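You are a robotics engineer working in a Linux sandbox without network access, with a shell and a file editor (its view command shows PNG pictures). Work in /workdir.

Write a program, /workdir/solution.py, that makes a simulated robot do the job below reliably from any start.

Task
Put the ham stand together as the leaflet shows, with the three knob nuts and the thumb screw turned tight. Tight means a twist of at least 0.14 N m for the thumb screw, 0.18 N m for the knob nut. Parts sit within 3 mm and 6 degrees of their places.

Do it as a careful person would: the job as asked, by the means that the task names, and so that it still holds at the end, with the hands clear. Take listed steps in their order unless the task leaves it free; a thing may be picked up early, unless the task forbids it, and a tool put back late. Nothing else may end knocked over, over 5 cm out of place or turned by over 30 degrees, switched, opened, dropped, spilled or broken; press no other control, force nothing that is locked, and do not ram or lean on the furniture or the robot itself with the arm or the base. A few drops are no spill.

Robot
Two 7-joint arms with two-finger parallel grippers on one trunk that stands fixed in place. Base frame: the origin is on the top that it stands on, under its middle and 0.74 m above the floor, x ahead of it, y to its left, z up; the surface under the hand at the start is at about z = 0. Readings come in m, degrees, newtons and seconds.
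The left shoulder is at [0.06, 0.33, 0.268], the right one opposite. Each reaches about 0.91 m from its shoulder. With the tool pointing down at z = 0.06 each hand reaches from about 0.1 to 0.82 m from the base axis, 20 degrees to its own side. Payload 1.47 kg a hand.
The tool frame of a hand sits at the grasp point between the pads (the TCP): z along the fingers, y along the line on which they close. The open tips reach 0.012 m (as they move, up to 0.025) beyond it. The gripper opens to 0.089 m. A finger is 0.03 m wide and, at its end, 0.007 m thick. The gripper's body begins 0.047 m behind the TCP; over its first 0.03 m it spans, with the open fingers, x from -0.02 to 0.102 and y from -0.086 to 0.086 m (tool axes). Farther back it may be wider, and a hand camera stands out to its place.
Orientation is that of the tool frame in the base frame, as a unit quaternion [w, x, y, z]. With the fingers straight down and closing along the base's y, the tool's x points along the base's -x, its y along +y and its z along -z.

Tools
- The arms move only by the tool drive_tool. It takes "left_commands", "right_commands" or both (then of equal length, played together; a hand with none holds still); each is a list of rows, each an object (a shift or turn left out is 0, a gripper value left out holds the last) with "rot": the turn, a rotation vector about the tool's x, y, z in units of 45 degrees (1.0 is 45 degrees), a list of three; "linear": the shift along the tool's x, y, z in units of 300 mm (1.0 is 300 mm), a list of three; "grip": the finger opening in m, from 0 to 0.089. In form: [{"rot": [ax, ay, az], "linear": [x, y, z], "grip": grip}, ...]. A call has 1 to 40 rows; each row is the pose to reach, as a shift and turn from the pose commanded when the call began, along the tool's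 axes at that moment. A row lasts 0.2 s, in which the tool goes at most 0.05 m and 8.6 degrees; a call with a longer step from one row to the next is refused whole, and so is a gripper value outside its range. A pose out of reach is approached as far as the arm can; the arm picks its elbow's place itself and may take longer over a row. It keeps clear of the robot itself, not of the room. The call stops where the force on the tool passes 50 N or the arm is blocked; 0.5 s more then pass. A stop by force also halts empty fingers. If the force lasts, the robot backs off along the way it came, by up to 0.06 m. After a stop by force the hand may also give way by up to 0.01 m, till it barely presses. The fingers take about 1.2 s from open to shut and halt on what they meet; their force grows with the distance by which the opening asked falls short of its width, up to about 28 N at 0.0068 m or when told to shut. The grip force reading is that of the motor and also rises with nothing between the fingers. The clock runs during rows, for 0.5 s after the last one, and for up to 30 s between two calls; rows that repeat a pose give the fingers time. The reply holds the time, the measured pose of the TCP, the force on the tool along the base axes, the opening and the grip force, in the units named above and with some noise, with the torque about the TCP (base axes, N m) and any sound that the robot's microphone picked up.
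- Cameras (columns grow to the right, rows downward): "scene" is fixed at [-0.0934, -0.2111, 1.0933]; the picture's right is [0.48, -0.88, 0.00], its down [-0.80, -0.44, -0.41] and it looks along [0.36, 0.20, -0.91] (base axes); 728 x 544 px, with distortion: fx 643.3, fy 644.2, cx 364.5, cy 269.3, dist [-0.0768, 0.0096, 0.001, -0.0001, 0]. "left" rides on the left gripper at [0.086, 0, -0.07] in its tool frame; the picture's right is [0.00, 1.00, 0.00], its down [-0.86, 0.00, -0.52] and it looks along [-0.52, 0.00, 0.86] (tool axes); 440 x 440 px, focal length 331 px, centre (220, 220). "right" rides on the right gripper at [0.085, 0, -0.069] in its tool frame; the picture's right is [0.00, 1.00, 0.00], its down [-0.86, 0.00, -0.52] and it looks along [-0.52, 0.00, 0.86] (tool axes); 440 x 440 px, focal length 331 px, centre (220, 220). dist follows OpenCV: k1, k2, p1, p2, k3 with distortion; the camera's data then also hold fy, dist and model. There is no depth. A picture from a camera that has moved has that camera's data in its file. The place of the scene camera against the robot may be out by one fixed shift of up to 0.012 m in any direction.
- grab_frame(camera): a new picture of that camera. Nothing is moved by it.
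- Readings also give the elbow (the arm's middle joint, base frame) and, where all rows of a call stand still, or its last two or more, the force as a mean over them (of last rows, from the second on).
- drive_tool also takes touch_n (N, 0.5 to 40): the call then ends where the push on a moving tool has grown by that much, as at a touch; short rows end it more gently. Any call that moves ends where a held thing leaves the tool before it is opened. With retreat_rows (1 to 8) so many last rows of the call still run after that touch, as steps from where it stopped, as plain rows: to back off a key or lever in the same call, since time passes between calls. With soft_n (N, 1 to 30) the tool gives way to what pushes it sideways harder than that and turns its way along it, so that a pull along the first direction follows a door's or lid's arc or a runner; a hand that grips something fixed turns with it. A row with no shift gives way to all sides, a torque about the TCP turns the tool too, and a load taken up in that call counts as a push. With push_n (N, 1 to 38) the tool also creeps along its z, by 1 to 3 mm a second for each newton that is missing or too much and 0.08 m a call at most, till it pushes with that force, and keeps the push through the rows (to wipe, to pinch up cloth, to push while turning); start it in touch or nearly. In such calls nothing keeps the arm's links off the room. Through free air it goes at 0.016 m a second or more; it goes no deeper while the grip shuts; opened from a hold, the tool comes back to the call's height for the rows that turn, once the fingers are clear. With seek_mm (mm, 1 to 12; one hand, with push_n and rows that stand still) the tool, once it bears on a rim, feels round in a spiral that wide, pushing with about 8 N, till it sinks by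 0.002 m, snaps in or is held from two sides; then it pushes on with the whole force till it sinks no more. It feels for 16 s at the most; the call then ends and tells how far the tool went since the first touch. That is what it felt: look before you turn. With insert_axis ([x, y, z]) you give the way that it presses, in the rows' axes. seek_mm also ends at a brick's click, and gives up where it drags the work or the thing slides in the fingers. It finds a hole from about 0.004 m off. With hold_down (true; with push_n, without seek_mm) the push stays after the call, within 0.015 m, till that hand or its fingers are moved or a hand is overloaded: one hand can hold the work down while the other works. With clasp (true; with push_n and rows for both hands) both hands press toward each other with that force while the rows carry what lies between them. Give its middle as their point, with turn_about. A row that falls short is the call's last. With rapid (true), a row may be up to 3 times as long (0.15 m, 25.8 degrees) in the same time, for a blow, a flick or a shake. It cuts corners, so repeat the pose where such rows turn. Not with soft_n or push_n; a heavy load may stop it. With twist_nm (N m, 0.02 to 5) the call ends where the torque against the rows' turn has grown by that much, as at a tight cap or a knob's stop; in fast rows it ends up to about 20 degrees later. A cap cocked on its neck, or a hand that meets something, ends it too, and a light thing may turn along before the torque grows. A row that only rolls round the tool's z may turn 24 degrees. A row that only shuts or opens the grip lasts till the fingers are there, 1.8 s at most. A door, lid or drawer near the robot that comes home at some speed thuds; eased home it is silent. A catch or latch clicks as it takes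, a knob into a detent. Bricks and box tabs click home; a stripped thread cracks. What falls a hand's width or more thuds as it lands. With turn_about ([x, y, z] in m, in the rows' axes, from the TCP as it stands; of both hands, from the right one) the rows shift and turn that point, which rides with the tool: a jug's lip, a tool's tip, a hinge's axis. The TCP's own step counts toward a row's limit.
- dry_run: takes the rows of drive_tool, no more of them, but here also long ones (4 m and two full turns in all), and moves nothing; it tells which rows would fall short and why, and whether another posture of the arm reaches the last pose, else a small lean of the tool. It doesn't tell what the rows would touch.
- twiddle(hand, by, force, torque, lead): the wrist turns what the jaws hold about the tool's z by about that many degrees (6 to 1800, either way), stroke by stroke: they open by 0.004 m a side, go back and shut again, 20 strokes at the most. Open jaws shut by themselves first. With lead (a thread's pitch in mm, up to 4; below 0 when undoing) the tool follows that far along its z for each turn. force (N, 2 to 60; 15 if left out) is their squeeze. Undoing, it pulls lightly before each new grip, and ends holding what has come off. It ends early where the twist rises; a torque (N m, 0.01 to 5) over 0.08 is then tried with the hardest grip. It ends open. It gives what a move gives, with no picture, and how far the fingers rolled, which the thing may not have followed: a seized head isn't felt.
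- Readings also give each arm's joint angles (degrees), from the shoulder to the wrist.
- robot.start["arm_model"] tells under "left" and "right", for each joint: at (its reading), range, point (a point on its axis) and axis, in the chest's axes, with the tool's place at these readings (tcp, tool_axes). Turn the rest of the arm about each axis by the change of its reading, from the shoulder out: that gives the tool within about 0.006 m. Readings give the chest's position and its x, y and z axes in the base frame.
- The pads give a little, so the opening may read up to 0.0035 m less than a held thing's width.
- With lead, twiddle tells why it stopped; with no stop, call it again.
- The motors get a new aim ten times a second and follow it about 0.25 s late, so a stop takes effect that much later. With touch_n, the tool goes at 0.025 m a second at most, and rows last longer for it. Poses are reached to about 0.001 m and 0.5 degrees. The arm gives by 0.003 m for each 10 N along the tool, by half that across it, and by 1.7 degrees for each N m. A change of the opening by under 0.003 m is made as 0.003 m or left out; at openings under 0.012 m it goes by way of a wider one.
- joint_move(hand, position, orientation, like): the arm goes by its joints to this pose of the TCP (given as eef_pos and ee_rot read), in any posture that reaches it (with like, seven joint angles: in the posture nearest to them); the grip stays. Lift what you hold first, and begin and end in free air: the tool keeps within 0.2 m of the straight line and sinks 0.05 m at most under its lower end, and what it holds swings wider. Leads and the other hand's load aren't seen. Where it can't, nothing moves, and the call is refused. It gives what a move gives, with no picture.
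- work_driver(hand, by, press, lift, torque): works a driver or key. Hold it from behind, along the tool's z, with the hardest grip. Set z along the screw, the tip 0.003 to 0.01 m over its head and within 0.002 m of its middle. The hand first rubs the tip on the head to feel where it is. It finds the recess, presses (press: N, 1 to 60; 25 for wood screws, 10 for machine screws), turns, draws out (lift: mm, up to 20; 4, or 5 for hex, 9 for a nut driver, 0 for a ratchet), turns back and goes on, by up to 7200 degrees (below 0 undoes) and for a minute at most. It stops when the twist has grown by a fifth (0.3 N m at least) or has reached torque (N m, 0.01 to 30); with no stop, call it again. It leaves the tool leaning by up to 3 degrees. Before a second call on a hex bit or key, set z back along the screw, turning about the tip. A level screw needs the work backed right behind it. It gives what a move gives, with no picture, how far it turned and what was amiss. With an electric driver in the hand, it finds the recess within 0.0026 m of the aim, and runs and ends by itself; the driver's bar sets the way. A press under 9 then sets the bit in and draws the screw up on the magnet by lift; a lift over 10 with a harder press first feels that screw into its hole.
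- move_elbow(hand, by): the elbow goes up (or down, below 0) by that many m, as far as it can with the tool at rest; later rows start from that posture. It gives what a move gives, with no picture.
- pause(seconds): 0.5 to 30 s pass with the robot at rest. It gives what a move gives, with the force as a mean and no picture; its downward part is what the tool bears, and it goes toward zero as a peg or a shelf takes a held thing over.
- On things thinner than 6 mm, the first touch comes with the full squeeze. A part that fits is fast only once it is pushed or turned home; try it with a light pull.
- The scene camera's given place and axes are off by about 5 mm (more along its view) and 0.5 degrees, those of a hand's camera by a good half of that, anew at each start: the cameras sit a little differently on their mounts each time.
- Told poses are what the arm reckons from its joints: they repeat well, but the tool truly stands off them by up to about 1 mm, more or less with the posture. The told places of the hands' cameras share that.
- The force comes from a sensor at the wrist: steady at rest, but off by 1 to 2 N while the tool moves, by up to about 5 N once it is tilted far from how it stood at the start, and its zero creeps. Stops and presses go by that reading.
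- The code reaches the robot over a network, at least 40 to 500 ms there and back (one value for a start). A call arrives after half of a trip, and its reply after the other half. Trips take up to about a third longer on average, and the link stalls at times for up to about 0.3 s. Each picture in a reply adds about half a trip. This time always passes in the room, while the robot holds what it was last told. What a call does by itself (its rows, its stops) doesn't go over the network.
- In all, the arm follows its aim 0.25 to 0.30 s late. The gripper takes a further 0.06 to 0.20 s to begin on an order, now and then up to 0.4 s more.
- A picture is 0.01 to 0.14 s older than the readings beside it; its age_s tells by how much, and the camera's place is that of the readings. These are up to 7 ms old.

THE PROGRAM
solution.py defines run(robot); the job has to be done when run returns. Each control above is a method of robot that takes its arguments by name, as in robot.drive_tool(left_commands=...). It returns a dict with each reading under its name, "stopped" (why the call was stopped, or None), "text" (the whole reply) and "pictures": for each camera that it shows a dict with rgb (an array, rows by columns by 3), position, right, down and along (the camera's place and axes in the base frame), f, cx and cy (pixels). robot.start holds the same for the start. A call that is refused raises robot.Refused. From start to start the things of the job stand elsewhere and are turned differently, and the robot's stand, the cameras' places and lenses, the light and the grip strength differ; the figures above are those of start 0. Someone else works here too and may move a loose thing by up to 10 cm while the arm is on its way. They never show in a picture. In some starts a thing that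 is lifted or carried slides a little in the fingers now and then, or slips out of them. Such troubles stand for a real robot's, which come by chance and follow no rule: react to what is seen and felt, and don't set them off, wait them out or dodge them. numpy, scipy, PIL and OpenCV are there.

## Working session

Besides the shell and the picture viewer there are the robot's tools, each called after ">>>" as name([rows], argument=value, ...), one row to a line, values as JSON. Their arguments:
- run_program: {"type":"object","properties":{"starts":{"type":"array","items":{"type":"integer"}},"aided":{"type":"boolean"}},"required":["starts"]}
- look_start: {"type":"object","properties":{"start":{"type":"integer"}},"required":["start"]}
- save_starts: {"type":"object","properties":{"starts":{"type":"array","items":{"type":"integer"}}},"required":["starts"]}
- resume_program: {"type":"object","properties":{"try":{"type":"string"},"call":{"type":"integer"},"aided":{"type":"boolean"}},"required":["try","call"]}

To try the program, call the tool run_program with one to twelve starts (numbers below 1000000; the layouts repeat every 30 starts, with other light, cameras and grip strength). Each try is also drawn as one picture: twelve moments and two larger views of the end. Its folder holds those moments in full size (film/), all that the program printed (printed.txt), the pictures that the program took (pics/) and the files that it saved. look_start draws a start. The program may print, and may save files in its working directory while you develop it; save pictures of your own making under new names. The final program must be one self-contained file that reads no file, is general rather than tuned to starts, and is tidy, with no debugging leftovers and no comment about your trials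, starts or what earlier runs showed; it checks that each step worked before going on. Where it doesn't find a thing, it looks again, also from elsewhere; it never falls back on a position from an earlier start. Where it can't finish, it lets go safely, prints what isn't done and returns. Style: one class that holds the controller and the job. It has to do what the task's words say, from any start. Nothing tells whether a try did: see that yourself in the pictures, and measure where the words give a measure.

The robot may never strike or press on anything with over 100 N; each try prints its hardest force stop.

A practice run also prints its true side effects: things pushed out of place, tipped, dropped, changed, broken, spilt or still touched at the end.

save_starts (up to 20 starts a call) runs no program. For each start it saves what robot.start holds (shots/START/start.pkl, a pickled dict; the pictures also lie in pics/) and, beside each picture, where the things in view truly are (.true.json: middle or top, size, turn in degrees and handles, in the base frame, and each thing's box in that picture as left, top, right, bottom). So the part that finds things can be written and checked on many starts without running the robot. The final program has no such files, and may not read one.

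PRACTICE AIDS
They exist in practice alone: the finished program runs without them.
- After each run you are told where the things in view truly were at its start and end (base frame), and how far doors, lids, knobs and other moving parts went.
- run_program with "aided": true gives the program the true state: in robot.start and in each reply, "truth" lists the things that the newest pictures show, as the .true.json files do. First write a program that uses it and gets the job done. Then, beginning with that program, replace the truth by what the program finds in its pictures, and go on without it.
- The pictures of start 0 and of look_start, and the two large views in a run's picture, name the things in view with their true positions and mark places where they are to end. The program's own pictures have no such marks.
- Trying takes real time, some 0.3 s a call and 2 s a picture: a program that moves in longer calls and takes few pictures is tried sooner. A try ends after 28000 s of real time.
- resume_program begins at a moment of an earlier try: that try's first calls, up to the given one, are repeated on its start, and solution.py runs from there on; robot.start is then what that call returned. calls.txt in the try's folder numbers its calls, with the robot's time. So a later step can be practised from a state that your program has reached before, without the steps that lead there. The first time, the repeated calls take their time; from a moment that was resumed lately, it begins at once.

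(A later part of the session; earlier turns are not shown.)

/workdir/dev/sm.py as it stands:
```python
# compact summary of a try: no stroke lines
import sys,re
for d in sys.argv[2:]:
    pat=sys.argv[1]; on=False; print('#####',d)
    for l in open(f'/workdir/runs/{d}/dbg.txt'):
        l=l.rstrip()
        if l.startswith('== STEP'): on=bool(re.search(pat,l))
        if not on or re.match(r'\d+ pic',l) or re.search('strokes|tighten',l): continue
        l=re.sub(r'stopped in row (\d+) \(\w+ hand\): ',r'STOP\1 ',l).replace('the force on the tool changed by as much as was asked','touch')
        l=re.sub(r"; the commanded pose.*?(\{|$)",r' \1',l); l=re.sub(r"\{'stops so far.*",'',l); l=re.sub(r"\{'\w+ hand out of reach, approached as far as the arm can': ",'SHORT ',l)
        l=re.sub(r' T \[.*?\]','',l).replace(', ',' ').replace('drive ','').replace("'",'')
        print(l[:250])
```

>>> run_program(starts=[210,215,216,217,226,228,232,235,236,237,238,239], aided=true)

```text
start 210: the program ran to its end; ended at 1075 s after 402 calls; force stops 0; side effects: none; picture: runs/024_start210/film.png
truly, at the start (base frame, m): ham stand board middle [0.295, 0.05, 0.029], turned -90.0 degrees; column middle [0.211, 0.318, 0.043], turned -100.0 degrees; square arm middle [0.255, 0.425, 0.067], turned -90.0 degrees; hoop middle [0.34, 0.425, 0.063], turned -90.0 degrees; cradle block middle [0.197, -0.224, 0.01], turned 17.0 degrees; swivel cradle middle [0.403, -0.447, 0.031], turned -106.0 degrees; drip dish middle [0.452, -0.202, 0.012], turned 7.0 degrees; knob nut middle [0.061, 0.087, 0.01], turned 35.0 degrees; knob nut middle [0.127, 0.075, 0.01], turned -21.0 degrees; knob nut middle [0.477, 0.035, 0.01], turned -87.0 degrees; thumb screw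 middle [0.446, -0.309, 0.019], turned -32.0 degrees; leaflet middle [0.632, -0.03, 0.133], turned -89.0 degrees
truly, at the end (base frame, m): ham stand board middle [0.293, 0.049, 0.029], turned -90.0 degrees; column middle [0.294, 0.184, 0.068], turned -90.0 degrees; square arm middle [0.294, 0.183, 0.093], turned -179.0 degrees; hoop middle [0.294, 0.183, 0.187], turned -91.0 degrees; cradle block middle [0.293, -0.04, 0.036], turned -90.0 degrees; swivel cradle middle [0.293, -0.085, 0.059], turned -90.0 degrees; drip dish middle [0.293, 0.095, 0.032], turned 91.0 degrees; knob nut middle [0.293, 0.009, 0.055], turned -26.0 degrees; knob nut middle [0.353, 0.185, 0.04], turned -86.0 degrees; knob nut middle [0.233, 0.184, 0.04], turned -67.0 degrees; thumb screw middle [0.294, 0.183, 0.247], turned -32.0 degrees
The ham stand is put together.

start 215: the program ran to its end; ended at 966 s after 390 calls; force stops 0; side effects: none; picture: runs/024_start215/film.png
truly, at the start (base frame, m): ham stand board middle [0.279, 0.218, 0.029], turned -87.0 degrees; column middle [0.07, 0.584, 0.043], turned -74.0 degrees; square arm middle [0.205, 0.575, 0.067], turned -90.0 degrees; hoop middle [0.29, 0.575, 0.063], turned -90.0 degrees; cradle block middle [0.037, -0.16, 0.01], turned -106.0 degrees; drip dish middle [0.476, -0.149, 0.012], turned 139.0 degrees; knob nut middle [0.439, 0.054, 0.01], turned 71.0 degrees; knob nut middle [0.371, 0.446, 0.01], turned -76.0 degrees; knob nut middle [0.45, 0.219, 0.01], turned 78.0 degrees; thumb screw middle [0.099, -0.043, 0.019], turned 75.0 degrees; leaflet middle [0.615, 0.146, 0.133], turned -91.0 degrees
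truly, at the end (base frame, m): ham stand board middle [0.277, 0.19, 0.029], turned -88.0 degrees; column middle [0.274, 0.325, 0.068], turned -88.0 degrees; square arm middle [0.274, 0.325, 0.093], turned -177.0 degrees; hoop middle [0.274, 0.325, 0.187], turned -89.0 degrees; cradle block middle [0.281, 0.101, 0.036], turned -88.0 degrees; swivel cradle middle [0.284, 0.056, 0.059], turned 92.0 degrees; drip dish middle [0.276, 0.236, 0.032], turned -88.0 degrees; knob nut middle [0.213, 0.323, 0.04], turned 31.0 degrees; knob nut middle [0.279, 0.15, 0.055], turned -148.0 degrees; knob nut middle [0.333, 0.327, 0.04], turned 96.0 degrees; thumb screw middle [0.274, 0.325, 0.247], turned 136.0 degrees
cradle block: no grip fits the block
cradle block: no grip fits the block
The ham stand is put together.

start 216: the program ran to its end; ended at 1558 s after 580 calls; force stops 0; side effects: ham hoop is still touched; ham screw is still touched; picture: runs/024_start216/film.png
truly, at the start (base frame, m): ham stand board middle [0.261, 0.279, 0.029], turned -91.0 degrees; column middle [0.439, 0.484, 0.043], turned -1.0 degrees; square arm middle [0.255, 0.625, 0.067], turned -90.0 degrees; hoop middle [0.34, 0.625, 0.063], turned -90.0 degrees; cradle block middle [0.41, -0.031, 0.01], turned -28.0 degrees; swivel cradle middle [0.06, 0.128, 0.031], turned -29.0 degrees; drip dish middle [0.118, -0.099, 0.012], turned 155.0 degrees; knob nut middle [0.412, 0.337, 0.01], turned -25.0 degrees; knob nut middle [0.397, 0.175, 0.01], turned -29.0 degrees; knob nut middle [0.404, 0.101, 0.01], turned 69.0 degrees; leaflet middle [0.641, 0.297, 0.133], turned -89.0 degrees
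truly, at the end (base frame, m): ham stand board middle [0.257, 0.16, 0.029], turned -91.0 degrees; column middle [0.261, 0.295, 0.068], turned 89.0 degrees; square arm middle [0.261, 0.296, 0.094], turned 179.0 degrees; hoop middle [0.265, 0.299, 0.188], turned -94.0 degrees; cradle block middle [0.254, 0.07, 0.036], turned -91.0 degrees; swivel cradle middle [0.254, 0.026, 0.059], turned -91.0 degrees; drip dish middle [0.175, -0.141, 0.012], turned 164.0 degrees; knob nut middle [0.256, 0.12, 0.055], turned -103.0 degrees; knob nut middle [0.32, 0.294, 0.04], turned -38.0 degrees; knob nut middle [0.2, 0.297, 0.04], turned 20.0 degrees; thumb screw middle [0.268, 0.301, 0.25], turned 64.0 degrees; leaflet middle [0.641, 0.297, 0.133], turned -89.0 degrees
column: the dish slipped out of the fingers
column: the column slipped out of the fingers
column: the column is not where it was
thumb screw: the screw is not seen in the fingers
thumb screw: the screw slipped out of the fingers
22))
                ~~~~~~~~~~^^^^^^^^^^^^^^^^^^^^^^^^^^^^^^^^^^^^^^^^^^^^^^^^
  File "solution.py", line 1044, in drive
    self.call("drive_tool", **{self.hand + "_commands": rows}, **options)
    ~~~~~~~~~^^^^^^^^^^^^^^^^^^^^^^^^^^^^^^^^^^^^^^^^^^^^^^^^^^^^^^^^^^^^
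  File "solution.py", line 1026, in call
    self.state = getattr(self.robot, control)(**arguments)
                 ~~~~~~~~~~~~~~~~~~~~~~~~~~~~^^^^^^^^^^^^^
  File "solution.py", line 1786, in g
    if o['time_s']>CAP: raise TimeoutError('time cap')
                        ^^^^^^^^^^^^^^^^^^^^^^^^^^^^^^
TimeoutError: time cap

start 217: the program ran to its end; ended at 1216 s after 534 calls; force stops 0; side effects: none; picture: runs/024_start217/film.png
truly, at the start (base frame, m): ham stand board middle [0.284, 0.162, 0.029], turned -90.0 degrees; column middle [0.1, 0.48, 0.043], turned 25.0 degrees; square arm middle [0.255, 0.525, 0.067], turned -90.0 degrees; hoop middle [0.34, 0.525, 0.063], turned -90.0 degrees; cradle block middle [0.465, 0.037, 0.01], turned -106.0 degrees; swivel cradle middle [0.419, -0.309, 0.031], turned 103.0 degrees; drip dish middle [0.118, -0.047, 0.012], turned -26.0 degrees; knob nut middle [0.469, 0.261, 0.01], turned -179.0 degrees; knob nut middle [0.439, 0.324, 0.01], turned -90.0 degrees; thumb screw middle [0.194, -0.197, 0.019], turned -91.0 degrees; leaflet middle [0.654, 0.1, 0.133], turned -89.0 degrees
truly, at the end (base frame, m): ham stand board middle [0.28, 0.161, 0.029], turned -90.0 degrees; column middle [0.282, 0.295, 0.068], turned -90.0 degrees; square arm middle [0.281, 0.295, 0.093], turned -180.0 degrees; hoop middle [0.282, 0.295, 0.187], turned -91.0 degrees; cradle block middle [0.28, 0.072, 0.036], turned -90.0 degrees; swivel cradle middle [0.279, 0.026, 0.059], turned 91.0 degrees; drip dish middle [0.281, 0.207, 0.032], turned -90.0 degrees; knob nut middle [0.341, 0.296, 0.04], turned 26.0 degrees; knob nut middle [0.28, 0.121, 0.055], turned 132.0 degrees; knob nut middle [0.221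, 0.296, 0.04], turned -170.0 degrees; thumb screw middle [0.282, 0.295, 0.247], turned -47.0 degrees
cradle block: the block is not where it was
drip dish: the dish slipped out of the fingers
The ham stand is put together.

start 226: the program ran to its end; ended at 1072 s after 463 calls; force stops 0; side effects: none; picture: runs/024_start226/film.png
truly, at the start (base frame, m): ham stand board middle [0.325, -0.272, 0.029], turned -83.0 degrees; column middle [0.379, 0.015, 0.043], turned 134.0 degrees; square arm middle [0.255, 0.125, 0.067], turned -90.0 degrees; hoop middle [0.34, 0.125, 0.063], turned -90.0 degrees; cradle block middle [0.116, -0.587, 0.01], turned -105.0 degrees; swivel cradle middle [0.218, -0.769, 0.031], turned 141.0 degrees; drip dish middle [0.561, -0.421, 0.012], turned -66.0 degrees; knob nut middle [0.262, 0.052, 0.01], turned 56.0 degrees; knob nut middle [0.232, -0.01, 0.01], turned -49.0 degrees; knob nut middle [0.156, -0.134, 0.01], turned -15.0 degrees; thumb screw middle [0.346, -0.741, 0.019], turned 126.0 degrees; leaflet middle [0.629, -0.138, 0.133], turned -93.0 degrees
truly, at the end (base frame, m): ham stand board middle [0.323, -0.269, 0.029], turned -83.0 degrees; column middle [0.307, -0.134, 0.068], turned 97.0 degrees; square arm middle [0.306, -0.134, 0.093], turned -82.0 degrees; hoop middle [0.306, -0.134, 0.187], turned -84.0 degrees; cradle block middle [0.335, -0.358, 0.036], turned -83.0 degrees; swivel cradle middle [0.341, -0.402, 0.059], turned -83.0 degrees; drip dish middle [0.316, -0.224, 0.032], turned -83.0 degrees; knob nut middle [0.328, -0.308, 0.055], turned 30.0 degrees; knob nut middle [0.365, -0.127, 0.04], turned -77.0 degrees; knob nut middle [0.246, -0.142, 0.04], turned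 12.0 degrees; thumb screw middle [0.306, -0.134, 0.247], turned 111.0 degrees
third knob nut: the nut is not seen in the fingers
The ham stand is put together.

start 228: the program ran to its end; ended at 1158 s after 502 calls; force stops 0; side effects: none; picture: runs/024_start228/film.png
truly, at the start (base frame, m): ham stand board middle [0.275, 0.19, 0.029], turned -83.0 degrees; column middle [0.206, 0.473, 0.043], turned -73.0 degrees; square arm middle [0.205, 0.575, 0.067], turned -90.0 degrees; hoop middle [0.29, 0.575, 0.063], turned -90.0 degrees; cradle block middle [0.213, -0.07, 0.01], turned -169.0 degrees; swivel cradle middle [0.03, -0.138, 0.031], turned 120.0 degrees; drip dish middle [0.383, -0.085, 0.012], turned -116.0 degrees; knob nut middle [0.342, 0.451, 0.01], turned -78.0 degrees; knob nut middle [0.444, 0.244, 0.01], turned 19.0 degrees; knob nut middle [0.087, 0.186, 0.01], turned -9.0 degrees; thumb screw middle [0.017, 0.095, 0.019], turned -25.0 degrees; leaflet middle [0.602, 0.167, 0.133], turned -86.0 degrees
truly, at the end (base frame, m): ham stand board middle [0.273, 0.163, 0.029], turned -82.0 degrees; column middle [0.256, 0.297, 0.068], turned -83.0 degrees; square arm middle [0.257, 0.297, 0.093], turned -172.0 degrees; hoop middle [0.257, 0.297, 0.187], turned -83.0 degrees; cradle block middle [0.285, 0.075, 0.036], turned -82.0 degrees; swivel cradle middle [0.291, 0.03, 0.059], turned 98.0 degrees; drip dish middle [0.268, 0.209, 0.032], turned -82.0 degrees; knob nut middle [0.279, 0.124, 0.055], turned -167.0 degrees; knob nut middle [0.196, 0.289, 0.04], turned -34.0 degrees; knob nut middle [0.315, 0.305, 0.04], turned -1.0 degrees; thumb screw middle [0.257, 0.297, 0.247], turned -128.0 degrees
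column: the dish is not where it was
thumb screw: the left hand fell short of a pose: out of reach
The ham stand is put together.

start 232: the program ran to its end; ended at 1074 s after 423 calls; force stops 0; side effects: none; picture: runs/024_start232/film.png
truly, at the start (base frame, m): ham stand board middle [0.252, 0.057, 0.029], turned 82.0 degrees; column middle [0.331, 0.326, 0.043], turned -93.0 degrees; square arm middle [0.255, 0.425, 0.067], turned -90.0 degrees; hoop middle [0.34, 0.425, 0.063], turned -90.0 degrees; cradle block middle [0.578, -0.224, 0.01], turned -18.0 degrees; swivel cradle middle [0.302, -0.213, 0.031], turned 112.0 degrees; drip dish middle [0.458, 0.071, 0.012], turned 150.0 degrees; knob nut middle [0.395, 0.236, 0.01], turned -86.0 degrees; knob nut middle [0.468, -0.031, 0.01], turned 62.0 degrees; knob nut middle [0.478, 0.236, 0.01], turned -115.0 degrees; thumb screw middle [0.1, -0.132, 0.019], turned 0.0 degrees; leaflet middle [0.646, 0.095, 0.133], turned -88.0 degrees
truly, at the end (base frame, m): ham stand board middle [0.252, 0.057, 0.029], turned 82.0 degrees; column middle [0.232, -0.077, 0.068], turned -99.0 degrees; square arm middle [0.232, -0.076, 0.093], turned 172.0 degrees; hoop middle [0.232, -0.077, 0.187], turned -99.0 degrees; cradle block middle [0.265, 0.147, 0.036], turned 81.0 degrees; swivel cradle middle [0.271, 0.191, 0.059], turned 82.0 degrees; drip dish middle [0.245, 0.012, 0.032], turned 82.0 degrees; knob nut middle [0.258, 0.097, 0.055], turned -99.0 degrees; knob nut middle [0.173, -0.068, 0.04], turned -11.0 degrees; knob nut middle [0.291, -0.085, 0.04], turned -178.0 degrees; thumb screw middle [0.232, -0.077, 0.247], turned 7.0 degrees
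cradle block: the block slipped out of the fingers
The ham stand is put together.

start 235: the program ran to its end; ended at 1255 s after 522 calls; force stops 0; side effects: none; picture: runs/024_start235/film.png
truly, at the start (base frame, m): ham stand board middle [0.258, 0.272, 0.029], turned -81.0 degrees; column middle [0.17, 0.54, 0.043], turned 96.0 degrees; square arm middle [0.255, 0.625, 0.067], turned -90.0 degrees; hoop middle [0.34, 0.625, 0.063], turned -90.0 degrees; cradle block middle [0.213, -0.033, 0.01], turned -10.0 degrees; swivel cradle middle [0.293, -0.187, 0.031], turned 18.0 degrees; drip dish middle [0.517, -0.101, 0.012], turned 174.0 degrees; knob nut middle [0.435, 0.434, 0.01], turned 16.0 degrees; knob nut middle [0.429, 0.1, 0.01], turned 41.0 degrees; knob nut middle [0.472, 0.167, 0.01], turned -142.0 degrees; leaflet middle [0.637, 0.265, 0.133], turned -92.0 degrees
truly, at the end (base frame, m): ham stand board middle [0.272, 0.154, 0.029], turned -80.0 degrees; column middle [0.25, 0.286, 0.068], turned 100.0 degrees; square arm middle [0.25, 0.286, 0.093], turned -170.0 degrees; hoop middle [0.25, 0.286, 0.187], turned -79.0 degrees; cradle block middle [0.288, 0.066, 0.036], turned -80.0 degrees; swivel cradle middle [0.297, 0.021, 0.059], turned 100.0 degrees; drip dish middle [0.265, 0.199, 0.032], turned -80.0 degrees; knob nut middle [0.279, 0.115, 0.055], turned -56.0 degrees; knob nut middle [0.189, 0.276, 0.04], turned 46.0 degrees; knob nut middle [0.307, 0.298, 0.04], turned -139.0 degrees; thumb screw middle [0.457, 0.108, 0.012], turned -63.0 degrees
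column: the block is not where it was
column: the column slipped out of the fingers
swivel cradle: the cradle slipped out of the fingers
thumb screw: the screw slipped out of the fingers
thumb screw: the thumb screw did not go in
thumb screw: the thumb screw did not go in
thumb screw: the thumb screw did not go in
thumb screw: the thumb screw did not go in
thumb screw: the thumb screw did not go in
FAILED thumb screw
The ham stand is put together.

start 236: the program ran to its end; ended at 934 s after 381 calls; force stops 0; side effects: none; picture: runs/024_start236/film.png
truly, at the start (base frame, m): ham stand board middle [0.245, 0.195, 0.029], turned 77.0 degrees; column middle [0.415, 0.645, 0.043], turned 109.0 degrees; square arm middle [0.255, 0.525, 0.067], turned -90.0 degrees; hoop middle [0.34, 0.525, 0.063], turned -90.0 degrees; cradle block middle [0.206, -0.095, 0.01], turned -2.0 degrees; swivel cradle middle [0.336, -0.304, 0.031], turned 48.0 degrees; drip dish middle [0.489, -0.182, 0.012], turned 174.0 degrees; knob nut middle [0.459, 0.293, 0.01], turned -151.0 degrees; knob nut middle [0.448, 0.076, 0.01], turned -97.0 degrees; knob nut middle [0.346, -0.076, 0.01], turned 120.0 degrees; thumb screw middle [0.175, -0.265, 0.019], turned 156.0 degrees; leaflet middle [0.652, 0.15, 0.133], turned -92.0 degrees
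truly, at the end (base frame, m): ham stand board middle [0.238, 0.2, 0.029], turned 75.0 degrees; column middle [0.203, 0.069, 0.068], turned 75.0 degrees; square arm middle [0.203, 0.069, 0.093], turned 166.0 degrees; hoop middle [0.203, 0.069, 0.187], turned -106.0 degrees; cradle block middle [0.261, 0.288, 0.036], turned 75.0 degrees; swivel cradle middle [0.274, 0.332, 0.059], turned 75.0 degrees; drip dish middle [0.227, 0.157, 0.032], turned 75.0 degrees; knob nut middle [0.248, 0.239, 0.055], turned -156.0 degrees; knob nut middle [0.145, 0.085, 0.04], turned -157.0 degrees; knob nut middle [0.26, 0.054, 0.04], turned -172.0 degrees; thumb screw middle [0.203, 0.069, 0.247], turned 164.0 degrees
swivel cradle: there is no free way for the right hand
The ham stand is put together.

start 237: the program ran to its end; ended at 1310 s after 469 calls; force stops 0; side effects: none; picture: runs/024_start237/film.png
truly, at the start (base frame, m): ham stand board middle [0.245, 0.2, 0.029], turned -90.0 degrees; column middle [0.417, 0.456, 0.043], turned 97.0 degrees; square arm middle [0.205, 0.575, 0.067], turned -90.0 degrees; hoop middle [0.29, 0.575, 0.063], turned -90.0 degrees; cradle block middle [0.198, -0.104, 0.01], turned -13.0 degrees; swivel cradle middle [0.284, -0.256, 0.031], turned 18.0 degrees; drip dish middle [0.43, 0.077, 0.012], turned -179.0 degrees; knob nut middle [0.077, 0.236, 0.01], turned -95.0 degrees; knob nut middle [0.457, 0.205, 0.01], turned 159.0 degrees; knob nut middle [0.331, -0.063, 0.01], turned -90.0 degrees; thumb screw middle [0.078, -0.212, 0.019], turned -14.0 degrees; leaflet middle [0.597, 0.168, 0.133], turned -88.0 degrees
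truly, at the end (base frame, m): ham stand board middle [0.241, 0.128, 0.029], turned -91.0 degrees; column middle [0.244, 0.263, 0.068], turned 89.0 degrees; square arm middle [0.245, 0.263, 0.093], turned 179.0 degrees; hoop middle [0.244, 0.263, 0.187], turned -92.0 degrees; cradle block middle [0.24, 0.037, 0.036], turned -91.0 degrees; swivel cradle middle [0.239, -0.008, 0.059], turned 89.0 degrees; drip dish middle [0.241, 0.173, 0.032], turned -90.0 degrees; knob nut middle [0.24, 0.088, 0.055], turned -15.0 degrees; knob nut middle [0.303, 0.262, 0.04], turned -165.0 degrees; knob nut middle [0.183, 0.264, 0.04], turned -102.0 degrees; thumb screw middle [0.244, 0.263, 0.247], turned -16.0 degrees
column: the nut is not where it was
square arm: the arm slipped out of the fingers
The ham stand is put together.

start 238: the program ran to its end; ended at 769 s after 323 calls; force stops 18, the hardest at 79 N; side effects: none; picture: runs/024_start238/film.png
truly, at the start (base frame, m): ham stand board middle [0.416, 0.049, 0.029], turned 89.0 degrees; column middle [0.613, -0.209, 0.043], turned -146.0 degrees; square arm middle [0.445, -0.325, 0.067], turned 90.0 degrees; hoop middle [0.36, -0.325, 0.063], turned 90.0 degrees; cradle block middle [0.617, 0.281, 0.01], turned 47.0 degrees; swivel cradle middle [0.486, 0.54, 0.031], turned 64.0 degrees; drip dish middle [0.42, 0.322, 0.012], turned -128.0 degrees; knob nut middle [0.414, -0.208, 0.01], turned -126.0 degrees; knob nut middle [0.176, 0.301, 0.01], turned 40.0 degrees; knob nut middle [0.557, -0.05, 0.01], turned 81.0 degrees; thumb screw middle [0.225, 0.387, 0.019], turned 34.0 degrees; leaflet middle [0.184, -0.023, 0.133], turned 91.0 degrees
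truly, at the end (base frame, m): ham stand board middle [0.416, 0.049, 0.029], turned 89.0 degrees; column middle [0.613, -0.209, 0.043], turned -146.0 degrees; square arm middle [0.445, -0.325, 0.067], turned 90.0 degrees; hoop middle [0.36, -0.325, 0.063], turned 90.0 degrees; cradle block middle [0.617, 0.281, 0.01], turned 47.0 degrees; swivel cradle middle [0.486, 0.54, 0.031], turned 64.0 degrees; drip dish middle [0.42, 0.322, 0.012], turned -128.0 degrees; knob nut middle [0.414, -0.208, 0.01], turned -126.0 degrees; knob nut middle [0.176, 0.301, 0.01], turned 40.0 degrees; knob nut middle [0.557, -0.05, 0.01], turned 81.0 degrees; thumb screw middle [0.225, 0.387, 0.019], turned 34.0 degrees
 a pose: stopped in row 7 (right hand): the force on the tool passed its limit at 50 N (the readings are from after the stop); the commanded pose is now the measured one
thumb screw: the right hand fell short of a pose: stopped in row 7 (right hand): the arm was blocked (forearm on something outside); the commanded pose is now the measured one
thumb screw: the right hand fell short of a pose: stopped in row 7 (right hand): the arm was blocked; the commanded pose is now the measured one
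thumb screw: the right hand fell short of a pose: stopped in row 7 (right hand): the arm was blocked (forearm on something outside); the commanded pose is now the measured one
thumb screw: the right hand fell short of a pose: stopped in row 7 (right hand): the arm was blocked (forearm on something outside); the commanded pose is now the measured one
FAILED thumb screw
drip dish: the right hand fell short of a pose: stopped in row 7 (right hand): the arm was blocked (forearm on something outside); the commanded pose is now the measured one
drip dish: the right hand fell short of a pose: stopped in row 7 (right hand): the arm was blocked (forearm on something outside); the commanded pose is now the measured one
drip dish: the right hand fell short of a pose: stopped in row 7 (right hand): the arm was blocked (forearm on something outside); the commanded pose is now the measured one
drip dish: the right hand fell short of a pose: stopped in row 7 (right hand): the arm was blocked (forearm on something outside); the commanded pose is now the measured one
drip dish: the right hand fell short of a pose: stopped in row 7 (right hand): the arm was blocked (forearm on something outside); the commanded pose is now the measured one
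drip dish: the right hand fell short of a pose: stopped in row 7 (right hand): the arm was blocked (forearm on something outside); the commanded pose is now the measured one
drip dish: the right hand fell short of a pose: stopped in row 7 (right hand): the arm was blocked (forearm on something outside); the commanded pose is now the measured one
drip dish: the right hand fell short of a pose: stopped in row 7 (right hand): the arm was blocked (forearm on something outside); the commanded pose is now the measured one
FAILED drip dish
the right hand fell short of a pose: stopped in row 7 (right hand): the force on the tool passed its limit at 50 N (the readings are from after the stop); the commanded pose is now the measured one
The ham stand is put together.

start 239: the program ran to its end; ended at 1093 s after 440 calls; force stops 0; side effects: none; picture: runs/024_start239/film.png
truly, at the start (base frame, m): ham stand board middle [0.218, 0.077, 0.029], turned -96.0 degrees; column middle [0.207, 0.368, 0.043], turned -74.0 degrees; square arm middle [0.205, 0.475, 0.067], turned -90.0 degrees; hoop middle [0.29, 0.475, 0.063], turned -90.0 degrees; cradle block middle [0.173, -0.202, 0.01], turned -176.0 degrees; swivel cradle middle [0.302, -0.386, 0.031], turned 81.0 degrees; drip dish middle [0.412, -0.147, 0.012], turned 145.0 degrees; knob nut middle [0.393, 0.303, 0.01], turned -75.0 degrees; knob nut middle [0.398, 0.404, 0.01], turned 137.0 degrees; knob nut middle [0.421, 0.011, 0.01], turned 4.0 degrees; thumb screw middle [0.016, -0.215, 0.019], turned -24.0 degrees; leaflet middle [0.608, 0.087, 0.133], turned -92.0 degrees
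truly, at the end (base frame, m): ham stand board middle [0.217, 0.077, 0.029], turned -96.0 degrees; column middle [0.231, 0.212, 0.068], turned -96.0 degrees; square arm middle [0.231, 0.212, 0.093], turned 175.0 degrees; hoop middle [0.231, 0.212, 0.187], turned -97.0 degrees; cradle block middle [0.208, -0.012, 0.036], turned -96.0 degrees; swivel cradle middle [0.204, -0.057, 0.059], turned 84.0 degrees; drip dish middle [0.221, 0.122, 0.032], turned -96.0 degrees; knob nut middle [0.213, 0.038, 0.055], turned -161.0 degrees; knob nut middle [0.29, 0.206, 0.04], turned 102.0 degrees; knob nut middle [0.171, 0.218, 0.04], turned -8.0 degrees; thumb screw middle [0.231, 0.212, 0.247], turned -127.0 degrees
cradle block: the block is not where it was
The ham stand is put together.
```

```bash
cd /workdir; head -20 runs/024_start238/dbg.txt | cut -c1-330; grep -c . runs/024_start238/dbg.txt; grep "END" runs/024_*/dbg.txt
```

```text
== STEP column after call 0
1 4s joint  r 0  [319.5, -590.6, 451.8] y-45.1 F [-0.1, -0.1, -0.1] T [0.06, -0.03, -0.02] w 0.0888 0.0 j [-36, 0, 120]  
2 6s drive travel<park r 8  [138.2, -619.5, 555.7] y-74.7 F [0.0, 0.2, -0.2] T [-0.03, 0.0, 0.03] w 0.0888 0.1 j [4, -18, 52]  
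3 8s drive travel<park r 10  [-45.0, -609.9, 555.6] y-111.1 F [2.8, 0.2, 0.5] T [0.01, 0.19, -0.02] w 0.0888 0.1 j [5, -36, 52] stopped in row 7 (right hand): the force on the tool passed its limit at 50 N (the readings are from after the stop) {'stops so far': '1, the hardest at 50 N'}
4 10s drive travel<park r 3  [63.9, -629.0, 556.0] y-89.0 F [0.0, 0.3, 0.3] T [-0.06, -0.02, 0.02] w 0.0888 0.0 j [4, -26, 52]  {'stops so far': '1, the hardest at 50 N'}
!! TROUBLE the right hand fell short of a pose: stopped in row 7 (right hand): the force on the tool passed its limit at 50 N (the readings are from after the stop); the commanded pose is now the measured one
== STEP column after call 4
5 12s joint  r 0  [320.9, -589.9, 451.7] y-44.8 F [-0.3, -0.1, -0.2] T [0.06, -0.07, -0.01] w 0.0888 0.0 j [-36, 1, 120]  {'stops so far': '1, the hardest at 50 N'}
6 15s drive travel<park r 8  [136.1, -620.1, 555.2] y-74.9 F [0.0, -0.3, 0.0] T [0.02, 0.01, 0.03] w 0.0888 0.1 j [4, -17, 52]  {'stops so far': '1, the hardest at 50 N'}
7 17s drive travel<park r 10  [-47.0, -610.1, 556.2] y-112.4 F [0.9, -0.2, 0.4] T [-0.02, 0.08, 0.05] w 0.0888 0.2 j [5, -36, 51] stopped in row 7 (right hand): the force on the tool passed its limit at 56 N (the readings are from after the stop) {'stops so far': '2, the hardest at 56 N'}
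8 19s drive travel<park r 4  [61.0, -629.4, 557.2] y-88.9 F [0.1, -0.2, 0.5] T [-0.01, -0.01, 0.02] w 0.0888 0.1 j [5, -27, 51]  {'stops so far': '2, the hardest at 56 N'}
!! TROUBLE the right hand fell short of a pose: stopped in row 7 (right hand): the force on the tool passed its limit at 56 N (the readings are from after the stop); the commanded pose is now the measured one
== STEP column after call 8
9 21s joint  r 0  [320.4, -590.1, 452.0] y-44.9 F [0.2, -0.6, 0.4] T [0.11, -0.01, -0.01] w 0.0888 0.0 j [-36, 0, 120]  {'stops so far': '2, the hardest at 56 N'}
10 24s drive travel<park r 8  [137.2, -619.9, 554.1] y-75.0 F [-0.3, -0.1, -0.2] T [-0.01, -0.03, 0.01] w 0.0888 0.1 j [4, -19, 52]  {'stops so far': '2, the hardest at 56 N'}
11 26s drive travel<park r 10  [-49.8, -612.0, 555.4] y-112.6 F [0.8, -0.7, 0.1] T [0.06, 0.03, 0.04] w 0.0843 0.0 j [5, -37, 52] stopped in row 7 (right hand): the force on the tool passed its limit at 73 N (the readings are from after the stop) {'stops so far': '3, the hardest at 73 N'}
12 28s drive travel<park r 4  [63.1, -630.1, 557.2] y-89.0 F [0.0, 0.0, -0.2] T [-0.01, -0.02, 0.02] w 0.0843 0.1 j [4, -28, 51]  {'stops so far': '3, the hardest at 73 N'}
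!! TROUBLE the right hand fell short of a pose: stopped in row 7 (right hand): the force on the tool passed its limit at 73 N (the readings are from after the stop); the commanded pose is now the measured one
== STEP column after call 12
13 30s joint  r 0  [320.3, -589.7, 452.2] y-45.2 F [-0.3, -0.1, 0.0] T [0.07, -0.07, -0.01] w 0.0843 0.0 j [-36, 1, 120]  {'stops so far': '3, the hardest at 73 N'}
494
runs/024_start210/dbg.txt:END 1074.6 wall 4715
runs/024_start215/dbg.txt:END 965.5 wall 4050
runs/024_start216/dbg.txt:END 1548.4 wall 5996
runs/024_start217/dbg.txt:END 1215.5 wall 5127
runs/024_start226/dbg.txt:END 1071.6 wall 4761
runs/024_start228/dbg.txt:END 1157.9 wall 4778
runs/024_start232/dbg.txt:END 1074.0 wall 4601
runs/024_start235/dbg.txt:END 1255.1 wall 5268
runs/024_start236/dbg.txt:END 933.5 wall 4036
runs/024_start237/dbg.txt:END 1309.7 wall 5405
runs/024_start238/dbg.txt:END 769.1 wall 2703
runs/024_start239/dbg.txt:END 1093.2 wall 4563
```

View /workdir/runs/024_start238/film.png

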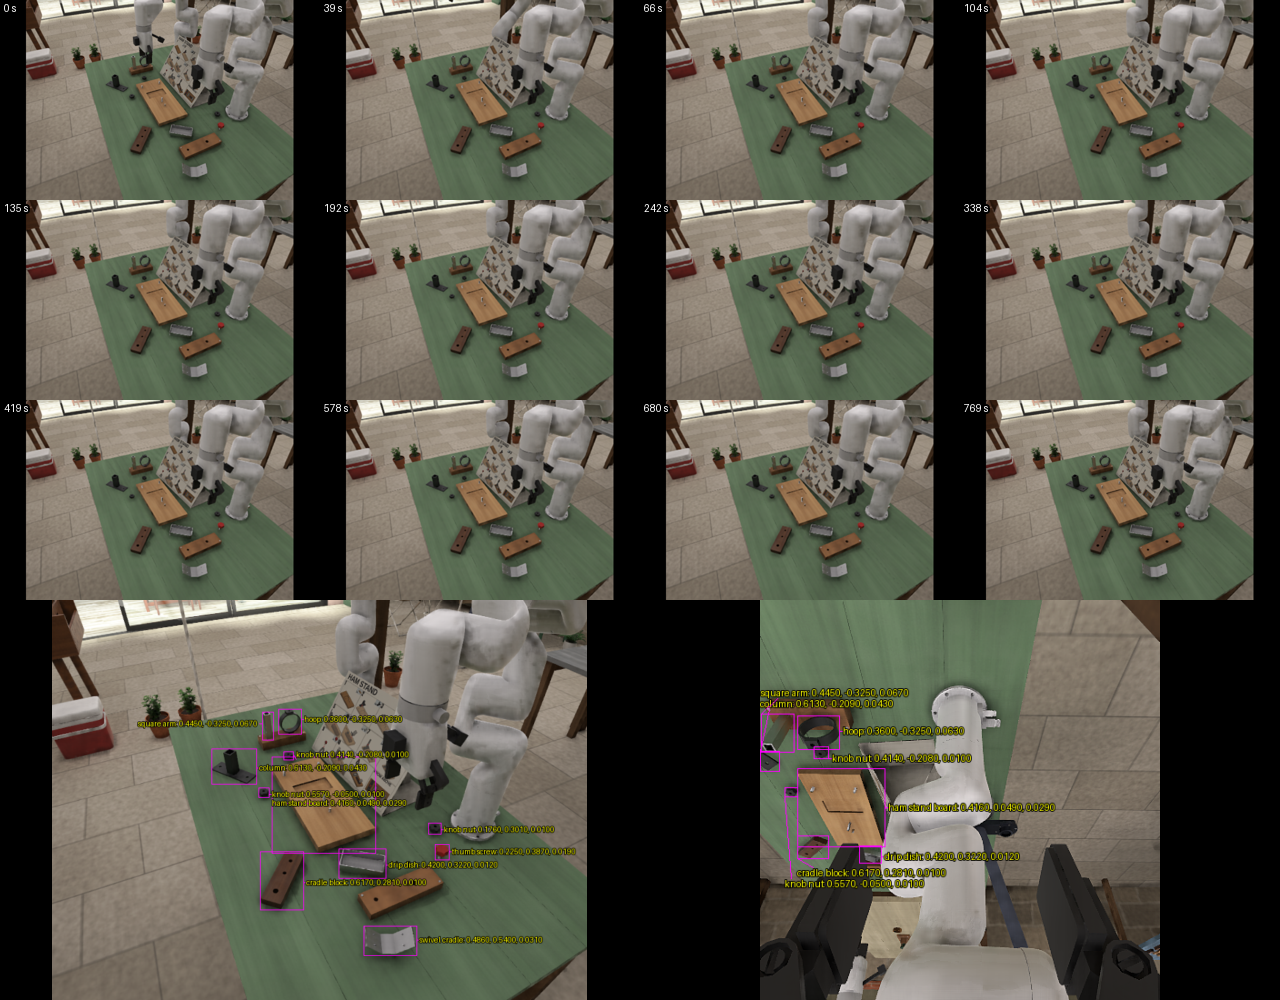

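```bash
cd /workdir && grep -n "park" runs/024_start237/dbg.txt | head -8 | cut -c1-200; python3 dev/sm.py "thumb" 024_start235 | cut -c1-210 | head -120
```

```text
3:2 6s drive travel<park r 8  [139.1, -620.1, 556.2] y-75.1 F [0.4, 0.0, -0.1] T [0.0, 0.04, 0.02] w 0.0887 0.0 j [5, -20, 51]  
4:3 9s drive travel<park r 10  [-170.6, -522.2, 554.4] y-140.3 F [0.1, -0.1, 0.1] T [0.0, 0.01, 0.0] w 0.0887 0.1 j [6, -53, 52]  
5:4 11s joint travel<park r 0  [-169.5, -522.5, 555.2] y-139.9 F [0.0, 0.1, 0.0] T [-0.02, 0.0, -0.01] w 0.0887 0.0 j [4, -6, 52]  
15:14 28s drive travel<park l 8  [138.5, 619.2, 556.8] y75.3 F [0.0, 0.2, 0.1] T [-0.03, 0.0, 0.01] w 0.0887 0.1 j [7, -55, 51]  
16:15 30s joint travel<park l 0  [137.2, 620.4, 554.5] y75.1 F [0.4, 0.5, -0.6] T [-0.07, 0.09, -0.02] w 0.0887 0.0 j [4, -19, 52]  
17:16 33s drive travel<park l 10  [-170.5, 522.7, 554.9] y139.6 F [0.2, 0.1, 0.2] T [-0.01, 0.03, -0.01] w 0.0887 0.0 j [6, -52, 52]  
18:17 35s joint travel<park l 0  [-169.6, 522.8, 555.5] y139.9 F [0.2, 0.2, -0.1] T [-0.04, 0.01, -0.01] w 0.0887 0.1 j [4, -5, 52]  
45:28 66s drive travel<park r 11  [403.6, -374.2, 510.7] y-7.3 F [0.0, 0.1, 0.1] T [-0.01, 0.0, 0.0] w 0.0887 0.1 j [-16, -2, 86]  
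##### 024_start235
== STEP thumb screw after call 368
-- grasp screw left lean 0 > 0 w 0.032
369 889s travel<grasp l 13  [104.5 -124.8 130.6] y-82.8 F [0.2 -0.3 -0.1] w 0.0479 0.0 j [14 69 128]
370 891s joint travel<grasp l 0  [104.0 -124.8 130.9] y-82.9 F [0.3 -0.3 0.1] w 0.0479 0.1 j [5 3 128]
   fit 97 screw  0.83/0.85 L329 [0.7 0.5 0.0] 1.9d err [-0.2 -0.2 0.0] yaw-1 tilt 0/0
372 892s move<grasp l 3  [104.8 -124.1 85.7] y-80.6 F [0.2 -0.5 -0.2] w 0.0479 0.0 j [10 3 131]
   fit 98 screw  0.82/0.84 L402 [0.1 0.2 0.1] 0.4d err [-0.1 -0.1 0.1] yaw-0 tilt 0/0
374 894s move<grasp l 2  [105.1 -124.3 85.7] y-80.6 F [0.0 -0.2 0.0] w 0.0479 0.0 j [10 3 130]
375 896s feel<grasp l 8 {touch_n: 6} [105.1 -124.1 50.7] y-80.6 F [0.2 -0.4 -0.2] w 0.0479 0.1 j [15 3 131]
376 897s fingers<grasp l 1  [105.1 -124.1 50.8] y-80.6 F [0.19 -0.39 0.17] w 0.0333 25.8 j [15 3 131]
377 899s move<pick l 5  [104.6 -123.9 100.5] y-80.6 F [-0.1 -0.4 -0.4] w 0.0333 26.2 j [8 4 130]
378 900s travel<set_in l 17  [212.0 -61.6 178.2] y-57.1 F [-0.1 -0.3 -0.1] w 0.0211 0.1 j [-6 -2 132] STOP4 the held thing left the tool
!! TROUBLE the screw slipped out of the fingers
== STEP thumb screw after call 378
-- find 99 screw [212.0 -62.0 0.0]
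379 902s travel<vantage l 6  [343.7 -109.3 212.3] y-19.9 F [-0.2 -0.8 -0.1] w 0.0884 0.0 j [11 -7 106]
381 907s travel<vantage l 19  [80.1 -108.9 212.6] y-160.1 F [0.0 -0.1 -0.2] w 0.0884 0.0 j [-5 14 125]
383 911s travel<vantage l 16  [204.7 -35.2 215.9] y-46.2 F [0.1 -0.5 -0.1] w 0.0884 0.0 j [-14 8 134]
384 914s travel<vantage l 15  [281.8 59.9 212.8] y60.0 F [-0.2 -0.5 -0.1] w 0.0884 0.1 j [-22 10 141]
   found True [206.0 -91.0 19.0] err [-0.9 0.6 0.0] yaw-3 tilt 180/180
-- grasp screw left lean 30 > 60 w 0.032
386 929s travel<grasp l 18  [250.6 -11.3 155.9] y-65.9 F [-0.4 -0.3 0.3] w 0.0485 0.0 j [-10 13 142]
387 933s travel<grasp l 17  [154.7 -83.2 97.8] y170.4 F [-0.5 -0.3 0.4] w 0.0485 0.0 j [3 23 141]
   fit 100 screw  0.79/0.86 L325 [-2.6 0.5 2.1] 2.5d err [-3.5 1.1 2.1] yaw-0 tilt 179/180
389 934s move<grasp l 3  [173.6 -87.0 60.2] y172.5 F [-0.5 -0.2 0.4] w 0.0485 0.0 j [10 17 138]
   fit 101 screw  0.76/0.76 L404 [-0.6 -0.0 -0.1] 0.4d err [-4.0 1.0 2.0] yaw-1 tilt 179/180
391 936s move<grasp l 2  [173.7 -86.8 60.5] y172.3 F [-0.5 -0.1 0.5] w 0.0485 0.0 j [10 16 139]
392 938s feel<grasp l 8 {touch_n: 6} [190.3 -89.8 30.4] y171.3 F [-0.6 -0.4 0.5] w 0.0485 0.0 j [16 14 137]
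393 939s fingers<grasp l 1  [190.3 -89.9 30.4] y171.3 F [-0.63 -0.38 0.64] w 0.032 25.9 j [16 14 137]
394 941s move<pick l 5  [190.2 -89.3 80.5] y171.3 F [-0.6 -0.4 0.0] w 0.032 26.3 j [8 17 138]
395 945s travel<put_down l 14  [307.3 -57.6 159.7] y-94.1 F [-1.2 -0.4 0.2] w 0.032 25.6 j [10 14 121]
396 948s travel<put_down l 14  [409.6 19.3 159.3] y-6.1 F [-1.7 0.0 -0.2] w 0.032 25.7 j [24 -3 104]
397 952s travel<put_down l 14  [459.4 100.2 78.3] y91.3 F [-1.4 0.1 -0.5] w 0.032 25.9 j [46 -18 90]
   fit 102 screw held 0.64/0.64 L525 [-0.2 0.5 0.2] 0.5d err [-0.6 -0.9 3.9] yaw-2 tilt 91/90
399 953s move<put_down l 3  [460.0 100.3 34.2] y91.9 F [-1.6 0.0 -0.6] w 0.032 25.7 j [52 -17 88]
400 955s feel<put_down l 13 {touch_n: 2.5} [460.2 99.5 32.3] y91.9 F [-1.3 -0.1 0.1] w 0.032 25.8 j [52 -17 88] STOP5 touch 
401 956s fingers<release l 1  [460.2 99.5 32.3] y91.9 F [-1.4 -0.12 -0.09] w 0.0439 0.1 j [52 -17 88]
402 958s move<release l 5  [458.9 29.8 71.7] y91.9 F [-1.6 -0.1 -0.5] w 0.0439 0.0 j [58 -16 69]
== STEP thumb screw after call 402
-- grasp screw left lean 30 > 60 w 0.032
403 962s travel<grasp l 15  [431.3 64.1 89.3] y24.4 F [-0.6 -0.4 -0.7] w 0.0479 0.1 j [36 2 91]
404 966s travel<grasp l 15  [432.3 88.3 103.1] y-46.1 F [0.3 -0.4 -0.4] w 0.0479 0.0 j [17 17 118]
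405 969s travel<grasp l 14  [458.2 170.5 106.1] y-90.4 F [0.7 -0.5 0.2] w 0.0479 0.0 j [2 18 140]
   fit 103 screw  0.57/0.65 L295 [0.1 2.0 0.9] 4.1d err [-0.6 0.6 4.9] yaw0 tilt 90/90
407 970s move<grasp l 3  [462.9 151.0 67.8] y-88.8 F [0.7 -0.3 0.2] w 0.0479 0.0 j [11 19 137]
   fit 104 screw  0.55/0.58 L407 [0.4 -0.7 -0.0] 0.3d err [-0.2 -0.1 4.9] yaw-0 tilt 90/90
409 972s move<grasp l 2  [464.2 150.3 68.8] y-88.8 F [0.6 -0.2 0.1] w 0.0479 0.0 j [11 19 137]
410 974s feel<grasp l 9 {touch_n: 6} [462.2 132.6 38.0] y-88.7 F [0.9 -0.3 0.0] w 0.0479 0.1 j [17 20 136]
411 976s fingers<grasp l 1  [462.1 132.7 38.1] y-88.7 F [0.64 -0.19 0.19] w 0.0323 26.1 j [17 20 136]
412 977s move<pick l 5  [461.5 132.3 88.0] y-88.7 F [0.7 -0.2 -0.2] w 0.0323 26.3 j [9 20 136]
413 980s travel<set_in l 13  [384.7 197.8 254.1] y-43.4 F [1.1 -0.2 -0.5] w 0.0323 26.2 j [-8 13 123]
414 984s travel<set_in l 12  [266.5 293.6 333.7] y26.0 F [1.3 -0.5 -1.3] w 0.0323 25.9 j [-8 9 118]
   fit 105 screw held 0.57/0.63 L476 [-0.0 0.4 -0.9] 0.7d err [4.0 2.4 -2.1] yaw4 tilt 1/1
   fit 106 hoop  0.84/0.84 L494 [-0.1 -0.3 0.1] 0.7d err [-0.7 -0.3 -0.7] yaw-0 tilt 0/0
416 985s move<set_in l 3  [265.1 292.1 293.4] y26.3 F [1.4 0.1 -1.3] w 0.0323 25.4 j [-6 9 123]
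   fit 107 screw held 0.60/0.64 L504 [0.2 -0.1 -0.2] 0.7d err [4.8 1.6 -2.4] yaw3 tilt 1/1
   fit 108 hoop  0.81/0.81 L1400 [0.4 0.3 0.2] 0.4d err [-0.3 -0.0 -0.5] yaw0 tilt 1/0
418 986s move<set_in l 2  [265.7 293.5 288.0] y25.5 F [1.2 0.0 -0.9] w 0.0323 26.0 j [-6 9 124]
   above [0.2 0.6 18.7]
419 988s feel<set_in l 8 {touch_n: 4} [265.4 294.6 283.6] y25.5 F [1.1 -0.1 -0.1] w 0.0323 26.0 j [-6 8 124] STOP7 touch 
   above [-1.0 0.4 14.3]
420 1006s set_in l 3 {push_n: 10 seek_mm: 3} [263.2 294.6 283.2] y24.2 F [1.01 -0.08 6.86] w 0.0323 26.1 j [-6 8 124]  {the left tool went since the first touch: [-0.0024 -0.0001 0.0]}
   above [-1.3 -1.9 14.0]
421 1007s move<set_in l 2  [262.9 294.5 302.6] y25.2 F [1.2 -0.1 -1.0] w 0.0323 25.5 j [-7 7 123]
!! TROUBLE the thumb screw did not go in
== STEP thumb screw after call 421
422 1010s travel<set_in l 14  [257.4 270.1 335.7] y-62.6 F [-1.2 0.0 -1.0] w 0.0323 25.5 j [-13 30 122]
423 1012s joint travel<set_in l 0  [258.4 270.3 335.3] y-63.7 F [-1.1 -0.1 -1.4] w 0.0323 25.9 j [-11 2 122]
   fit 109 screw held 0.64/0.64 L475 [0.5 0.4 0.0] 0.7d err [2.3 -3.8 -2.3] yaw3 tilt 1/1
   fit 110 hoop  0.76/0.75 L594 [0.0 -0.1 -0.0] 0.8d err [-0.3 -0.1 -0.6] yaw-0 tilt 0/0
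425 1013s move<set_in l 3  [257.5 270.3 292.8] y-64.6 F [-0.7 -0.1 -1.2] w 0.0323 25.8 j [-9 2 127]
   fit 111 screw held 0.64/0.63 L475 [0.0 0.1 0.0] 0.3d err [2.1 -3.6 -2.7] yaw3 tilt 1/1
   fit 112 hoop  0.83/0.84 L1876 [-0.4 0.3 -0.2] 0.2d err [-0.7 0.3 -0.8] yaw-0 tilt 0/0
427 1014s move<set_in l 2  [258.5 270.7 287.4] y-66.6 F [-0.8 -0.2 -1.0] w 0.0323 25.9 j [-8 2 127]
   above [-0.4 0.3 18.9]
428 1016s feel<set_in l 8 {touch_n: 4} [257.8 270.2 282.9] y-66.7 F [-1.1 -0.2 -0.1] w 0.0323 26.0 j [-8 2 128] STOP6 touch 
   above [0.1 -0.5 14.4]
429 1034s set_in l 3 {push_n: 10 seek_mm: 3} [255.2 270.4 283.0] y-67.4 F [-1.01 0.14 6.82] w 0.0323 25.5 j [-8 3 128]  {the left tool went since the first touch: [-0.0025 0.0001 0.0001]}
   above [-0.6 -2.6 14.4]
430 1034s move<set_in l 2  [254.7 271.5 302.1] y-66.6 F [-0.9 -0.2 -1.2] w 0.0323 25.8 j [-9 3 126]
!! TROUBLE the thumb screw did not go in
== STEP thumb screw after call 430
431 1037s travel<set_in l 7  [244.3 269.7 334.6] y-110.7 F [-1.6 -0.1 -0.4] w 0.0323 25.7 j [-33 13 143]
   fit 113 screw held 0.65/0.63 L484 [0.0 -0.2 -0.1] 0.4d err [-1.6 -4.8 -2.9] yaw3 tilt 1/1
   fit 114 hoop  0.76/0.76 L590 [-0.4 0.1 -0.1] 0.2d err [-0.1 0.4 -0.8] yaw0 tilt 0/0
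433 1038s move<set_in l 3  [244.1 270.1 292.6] y-111.9 F [-1.6 0.0 -0.3] w 0.0323 25.8 j [-31 12 147]
   fit 115 screw held 0.63/0.65 L474 [0.0 0.5 0.2] 0.2d err [-1.2 -3.9 -2.8] yaw3 tilt 1/1
   fit 116 hoop  0.81/0.82 L1833 [-0.1 -0.5 0.1] 0.3d err [-0.2 -0.1 -0.7] yaw0 tilt 1/0
435 1040s move<set_in l 2  [244.7 268.5 287.7] y-111.3 F [-1.8 0.0 -0.4] w 0.0323 26.1 j [-30 13 148]
   above [0.7 -0.1 19.1]
436 1042s feel<set_in l 8 {touch_n: 4} [244.9 268.7 282.9] y-111.3 F [-1.5 -0.2 0.7] w 0.0323 26.4 j [-30 13 148] STOP7 touch 
   above [0.5 0.3 14.3]
437 1059s set_in l 3 {push_n: 10 seek_mm: 3} [244.7 270.1 282.6] y-112.9 F [-1.5 -0.04 7.67] w 0.0323 25.9 j [-32 14 149]  {the left tool went since the first touch: [-0.0003 0.0019 0.0]}
   above [-0.7 0.8 14.1]
438 1060s move<set_in l 2  [245.0 271.7 301.8] y-112.5 F [-1.5 -0.3 -0.2] w 0.0323 26.1 j [-32 14 147]
!! TROUBLE the thumb screw did not go in
== STEP thumb screw after call 438
439 1064s travel<set_in l 14  [163.1 343.1 414.3] y-42.6 F [-0.2 -0.3 -1.1] w 0.0323 26.2 j [-37 4 123]
440 1067s travel<set_in l 14  [155.0 273.4 416.1] y49.9 F [1.4 -0.3 -0.6] w 0.0323 25.9 j [-46 -3 129]
441 1070s travel<set_in l 14  [242.8 302.5 333.6] y115.8 F [0.9 0.0 0.4] w 0.032 26.4 j [-60 -7 159]
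   fit 117 screw held 0.67/0.66 L460 [0.4 -0.2 -0.1] 0.2d err [-2.2 3.7 -2.7] yaw1 tilt 1/1
   fit 118 hoop  0.80/0.81 L609 [0.4 -0.2 -0.1] 0.7d err [0.2 -0.2 -0.8] yaw-0 tilt 0/0
443 1072s move<set_in l 3  [241.7 302.7 292.5] y113.4 F [0.6 -0.3 0.5] w 0.032 25.9 j [-59 -8 165]
   fit 119 screw held 0.67/0.62 L461 [0.0 0.3 -0.2] 0.2d err [-2.0 4.1 -2.8] yaw1 tilt 1/2
   fit 120 hoop  0.81/0.81 L1872 [-0.0 0.1 -0.2] 0.4d err [0.2 -0.1 -0.9] yaw-0 tilt 0/0
445 1073s move<set_in l 2  [241.8 302.7 288.3] y113.3 F [0.6 -0.1 0.5] w 0.032 25.4 j [-60 -8 165]
   above [-0.5 -0.3 19.7]
446 1076s feel<set_in l 9 {touch_n: 4} [242.2 303.1 283.1] y113.3 F [0.7 -0.3 1.6] w 0.032 26.0 j [-60 -11 166] STOP8 touch 
   above [-0.8 0.2 14.5]
447 1093s set_in l 3 {push_n: 10 seek_mm: 3} [243.3 305.3 283.0] y112.6 F [0.47 -0.38 8.52] w 0.032 25.8 j [-59 -14 166]  {the left tool went since the first touch: [0.0007 0.0023 0.0001]}
   above [-2.7 1.7 14.5]
448 1094s move<set_in l 2  [242.5 304.1 301.9] y113.1 F [0.6 -0.4 0.4] w 0.032 25.8 j [-61 -13 164]
!! TROUBLE the thumb screw did not go in
== STEP thumb screw after call 448
449 1098s travel<put_down l 13  [358.0 296.4 301.1] y74.8 F [1.1 -0.7 -0.4] w 0.032 26.0 j [-9 17 115]
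450 1100s travel<put_down l 12  [458.9 94.3 85.7] y37.9 F [-0.2 -0.5 -1.0] w 0.032 26.1 j [33 32 100]
451 1102s joint travel<put_down l 0  [459.2 94.5 85.6] y38.0 F [0.2 -0.6 -1.1] w 0.032 26.0 j [29 0 101]
   fit 121 screw held 0.54/0.58 L471 [-0.1 -0.1 -0.1] 0.1d err [3.5 1.7 1.9] yaw-26 tilt 62/61
453 1103s move<put_down l 3  [459.6 94.7 41.8] y38.0 F [0.0 -0.4 -1.0] w 0.032 25.5 j [33 0 102]
```

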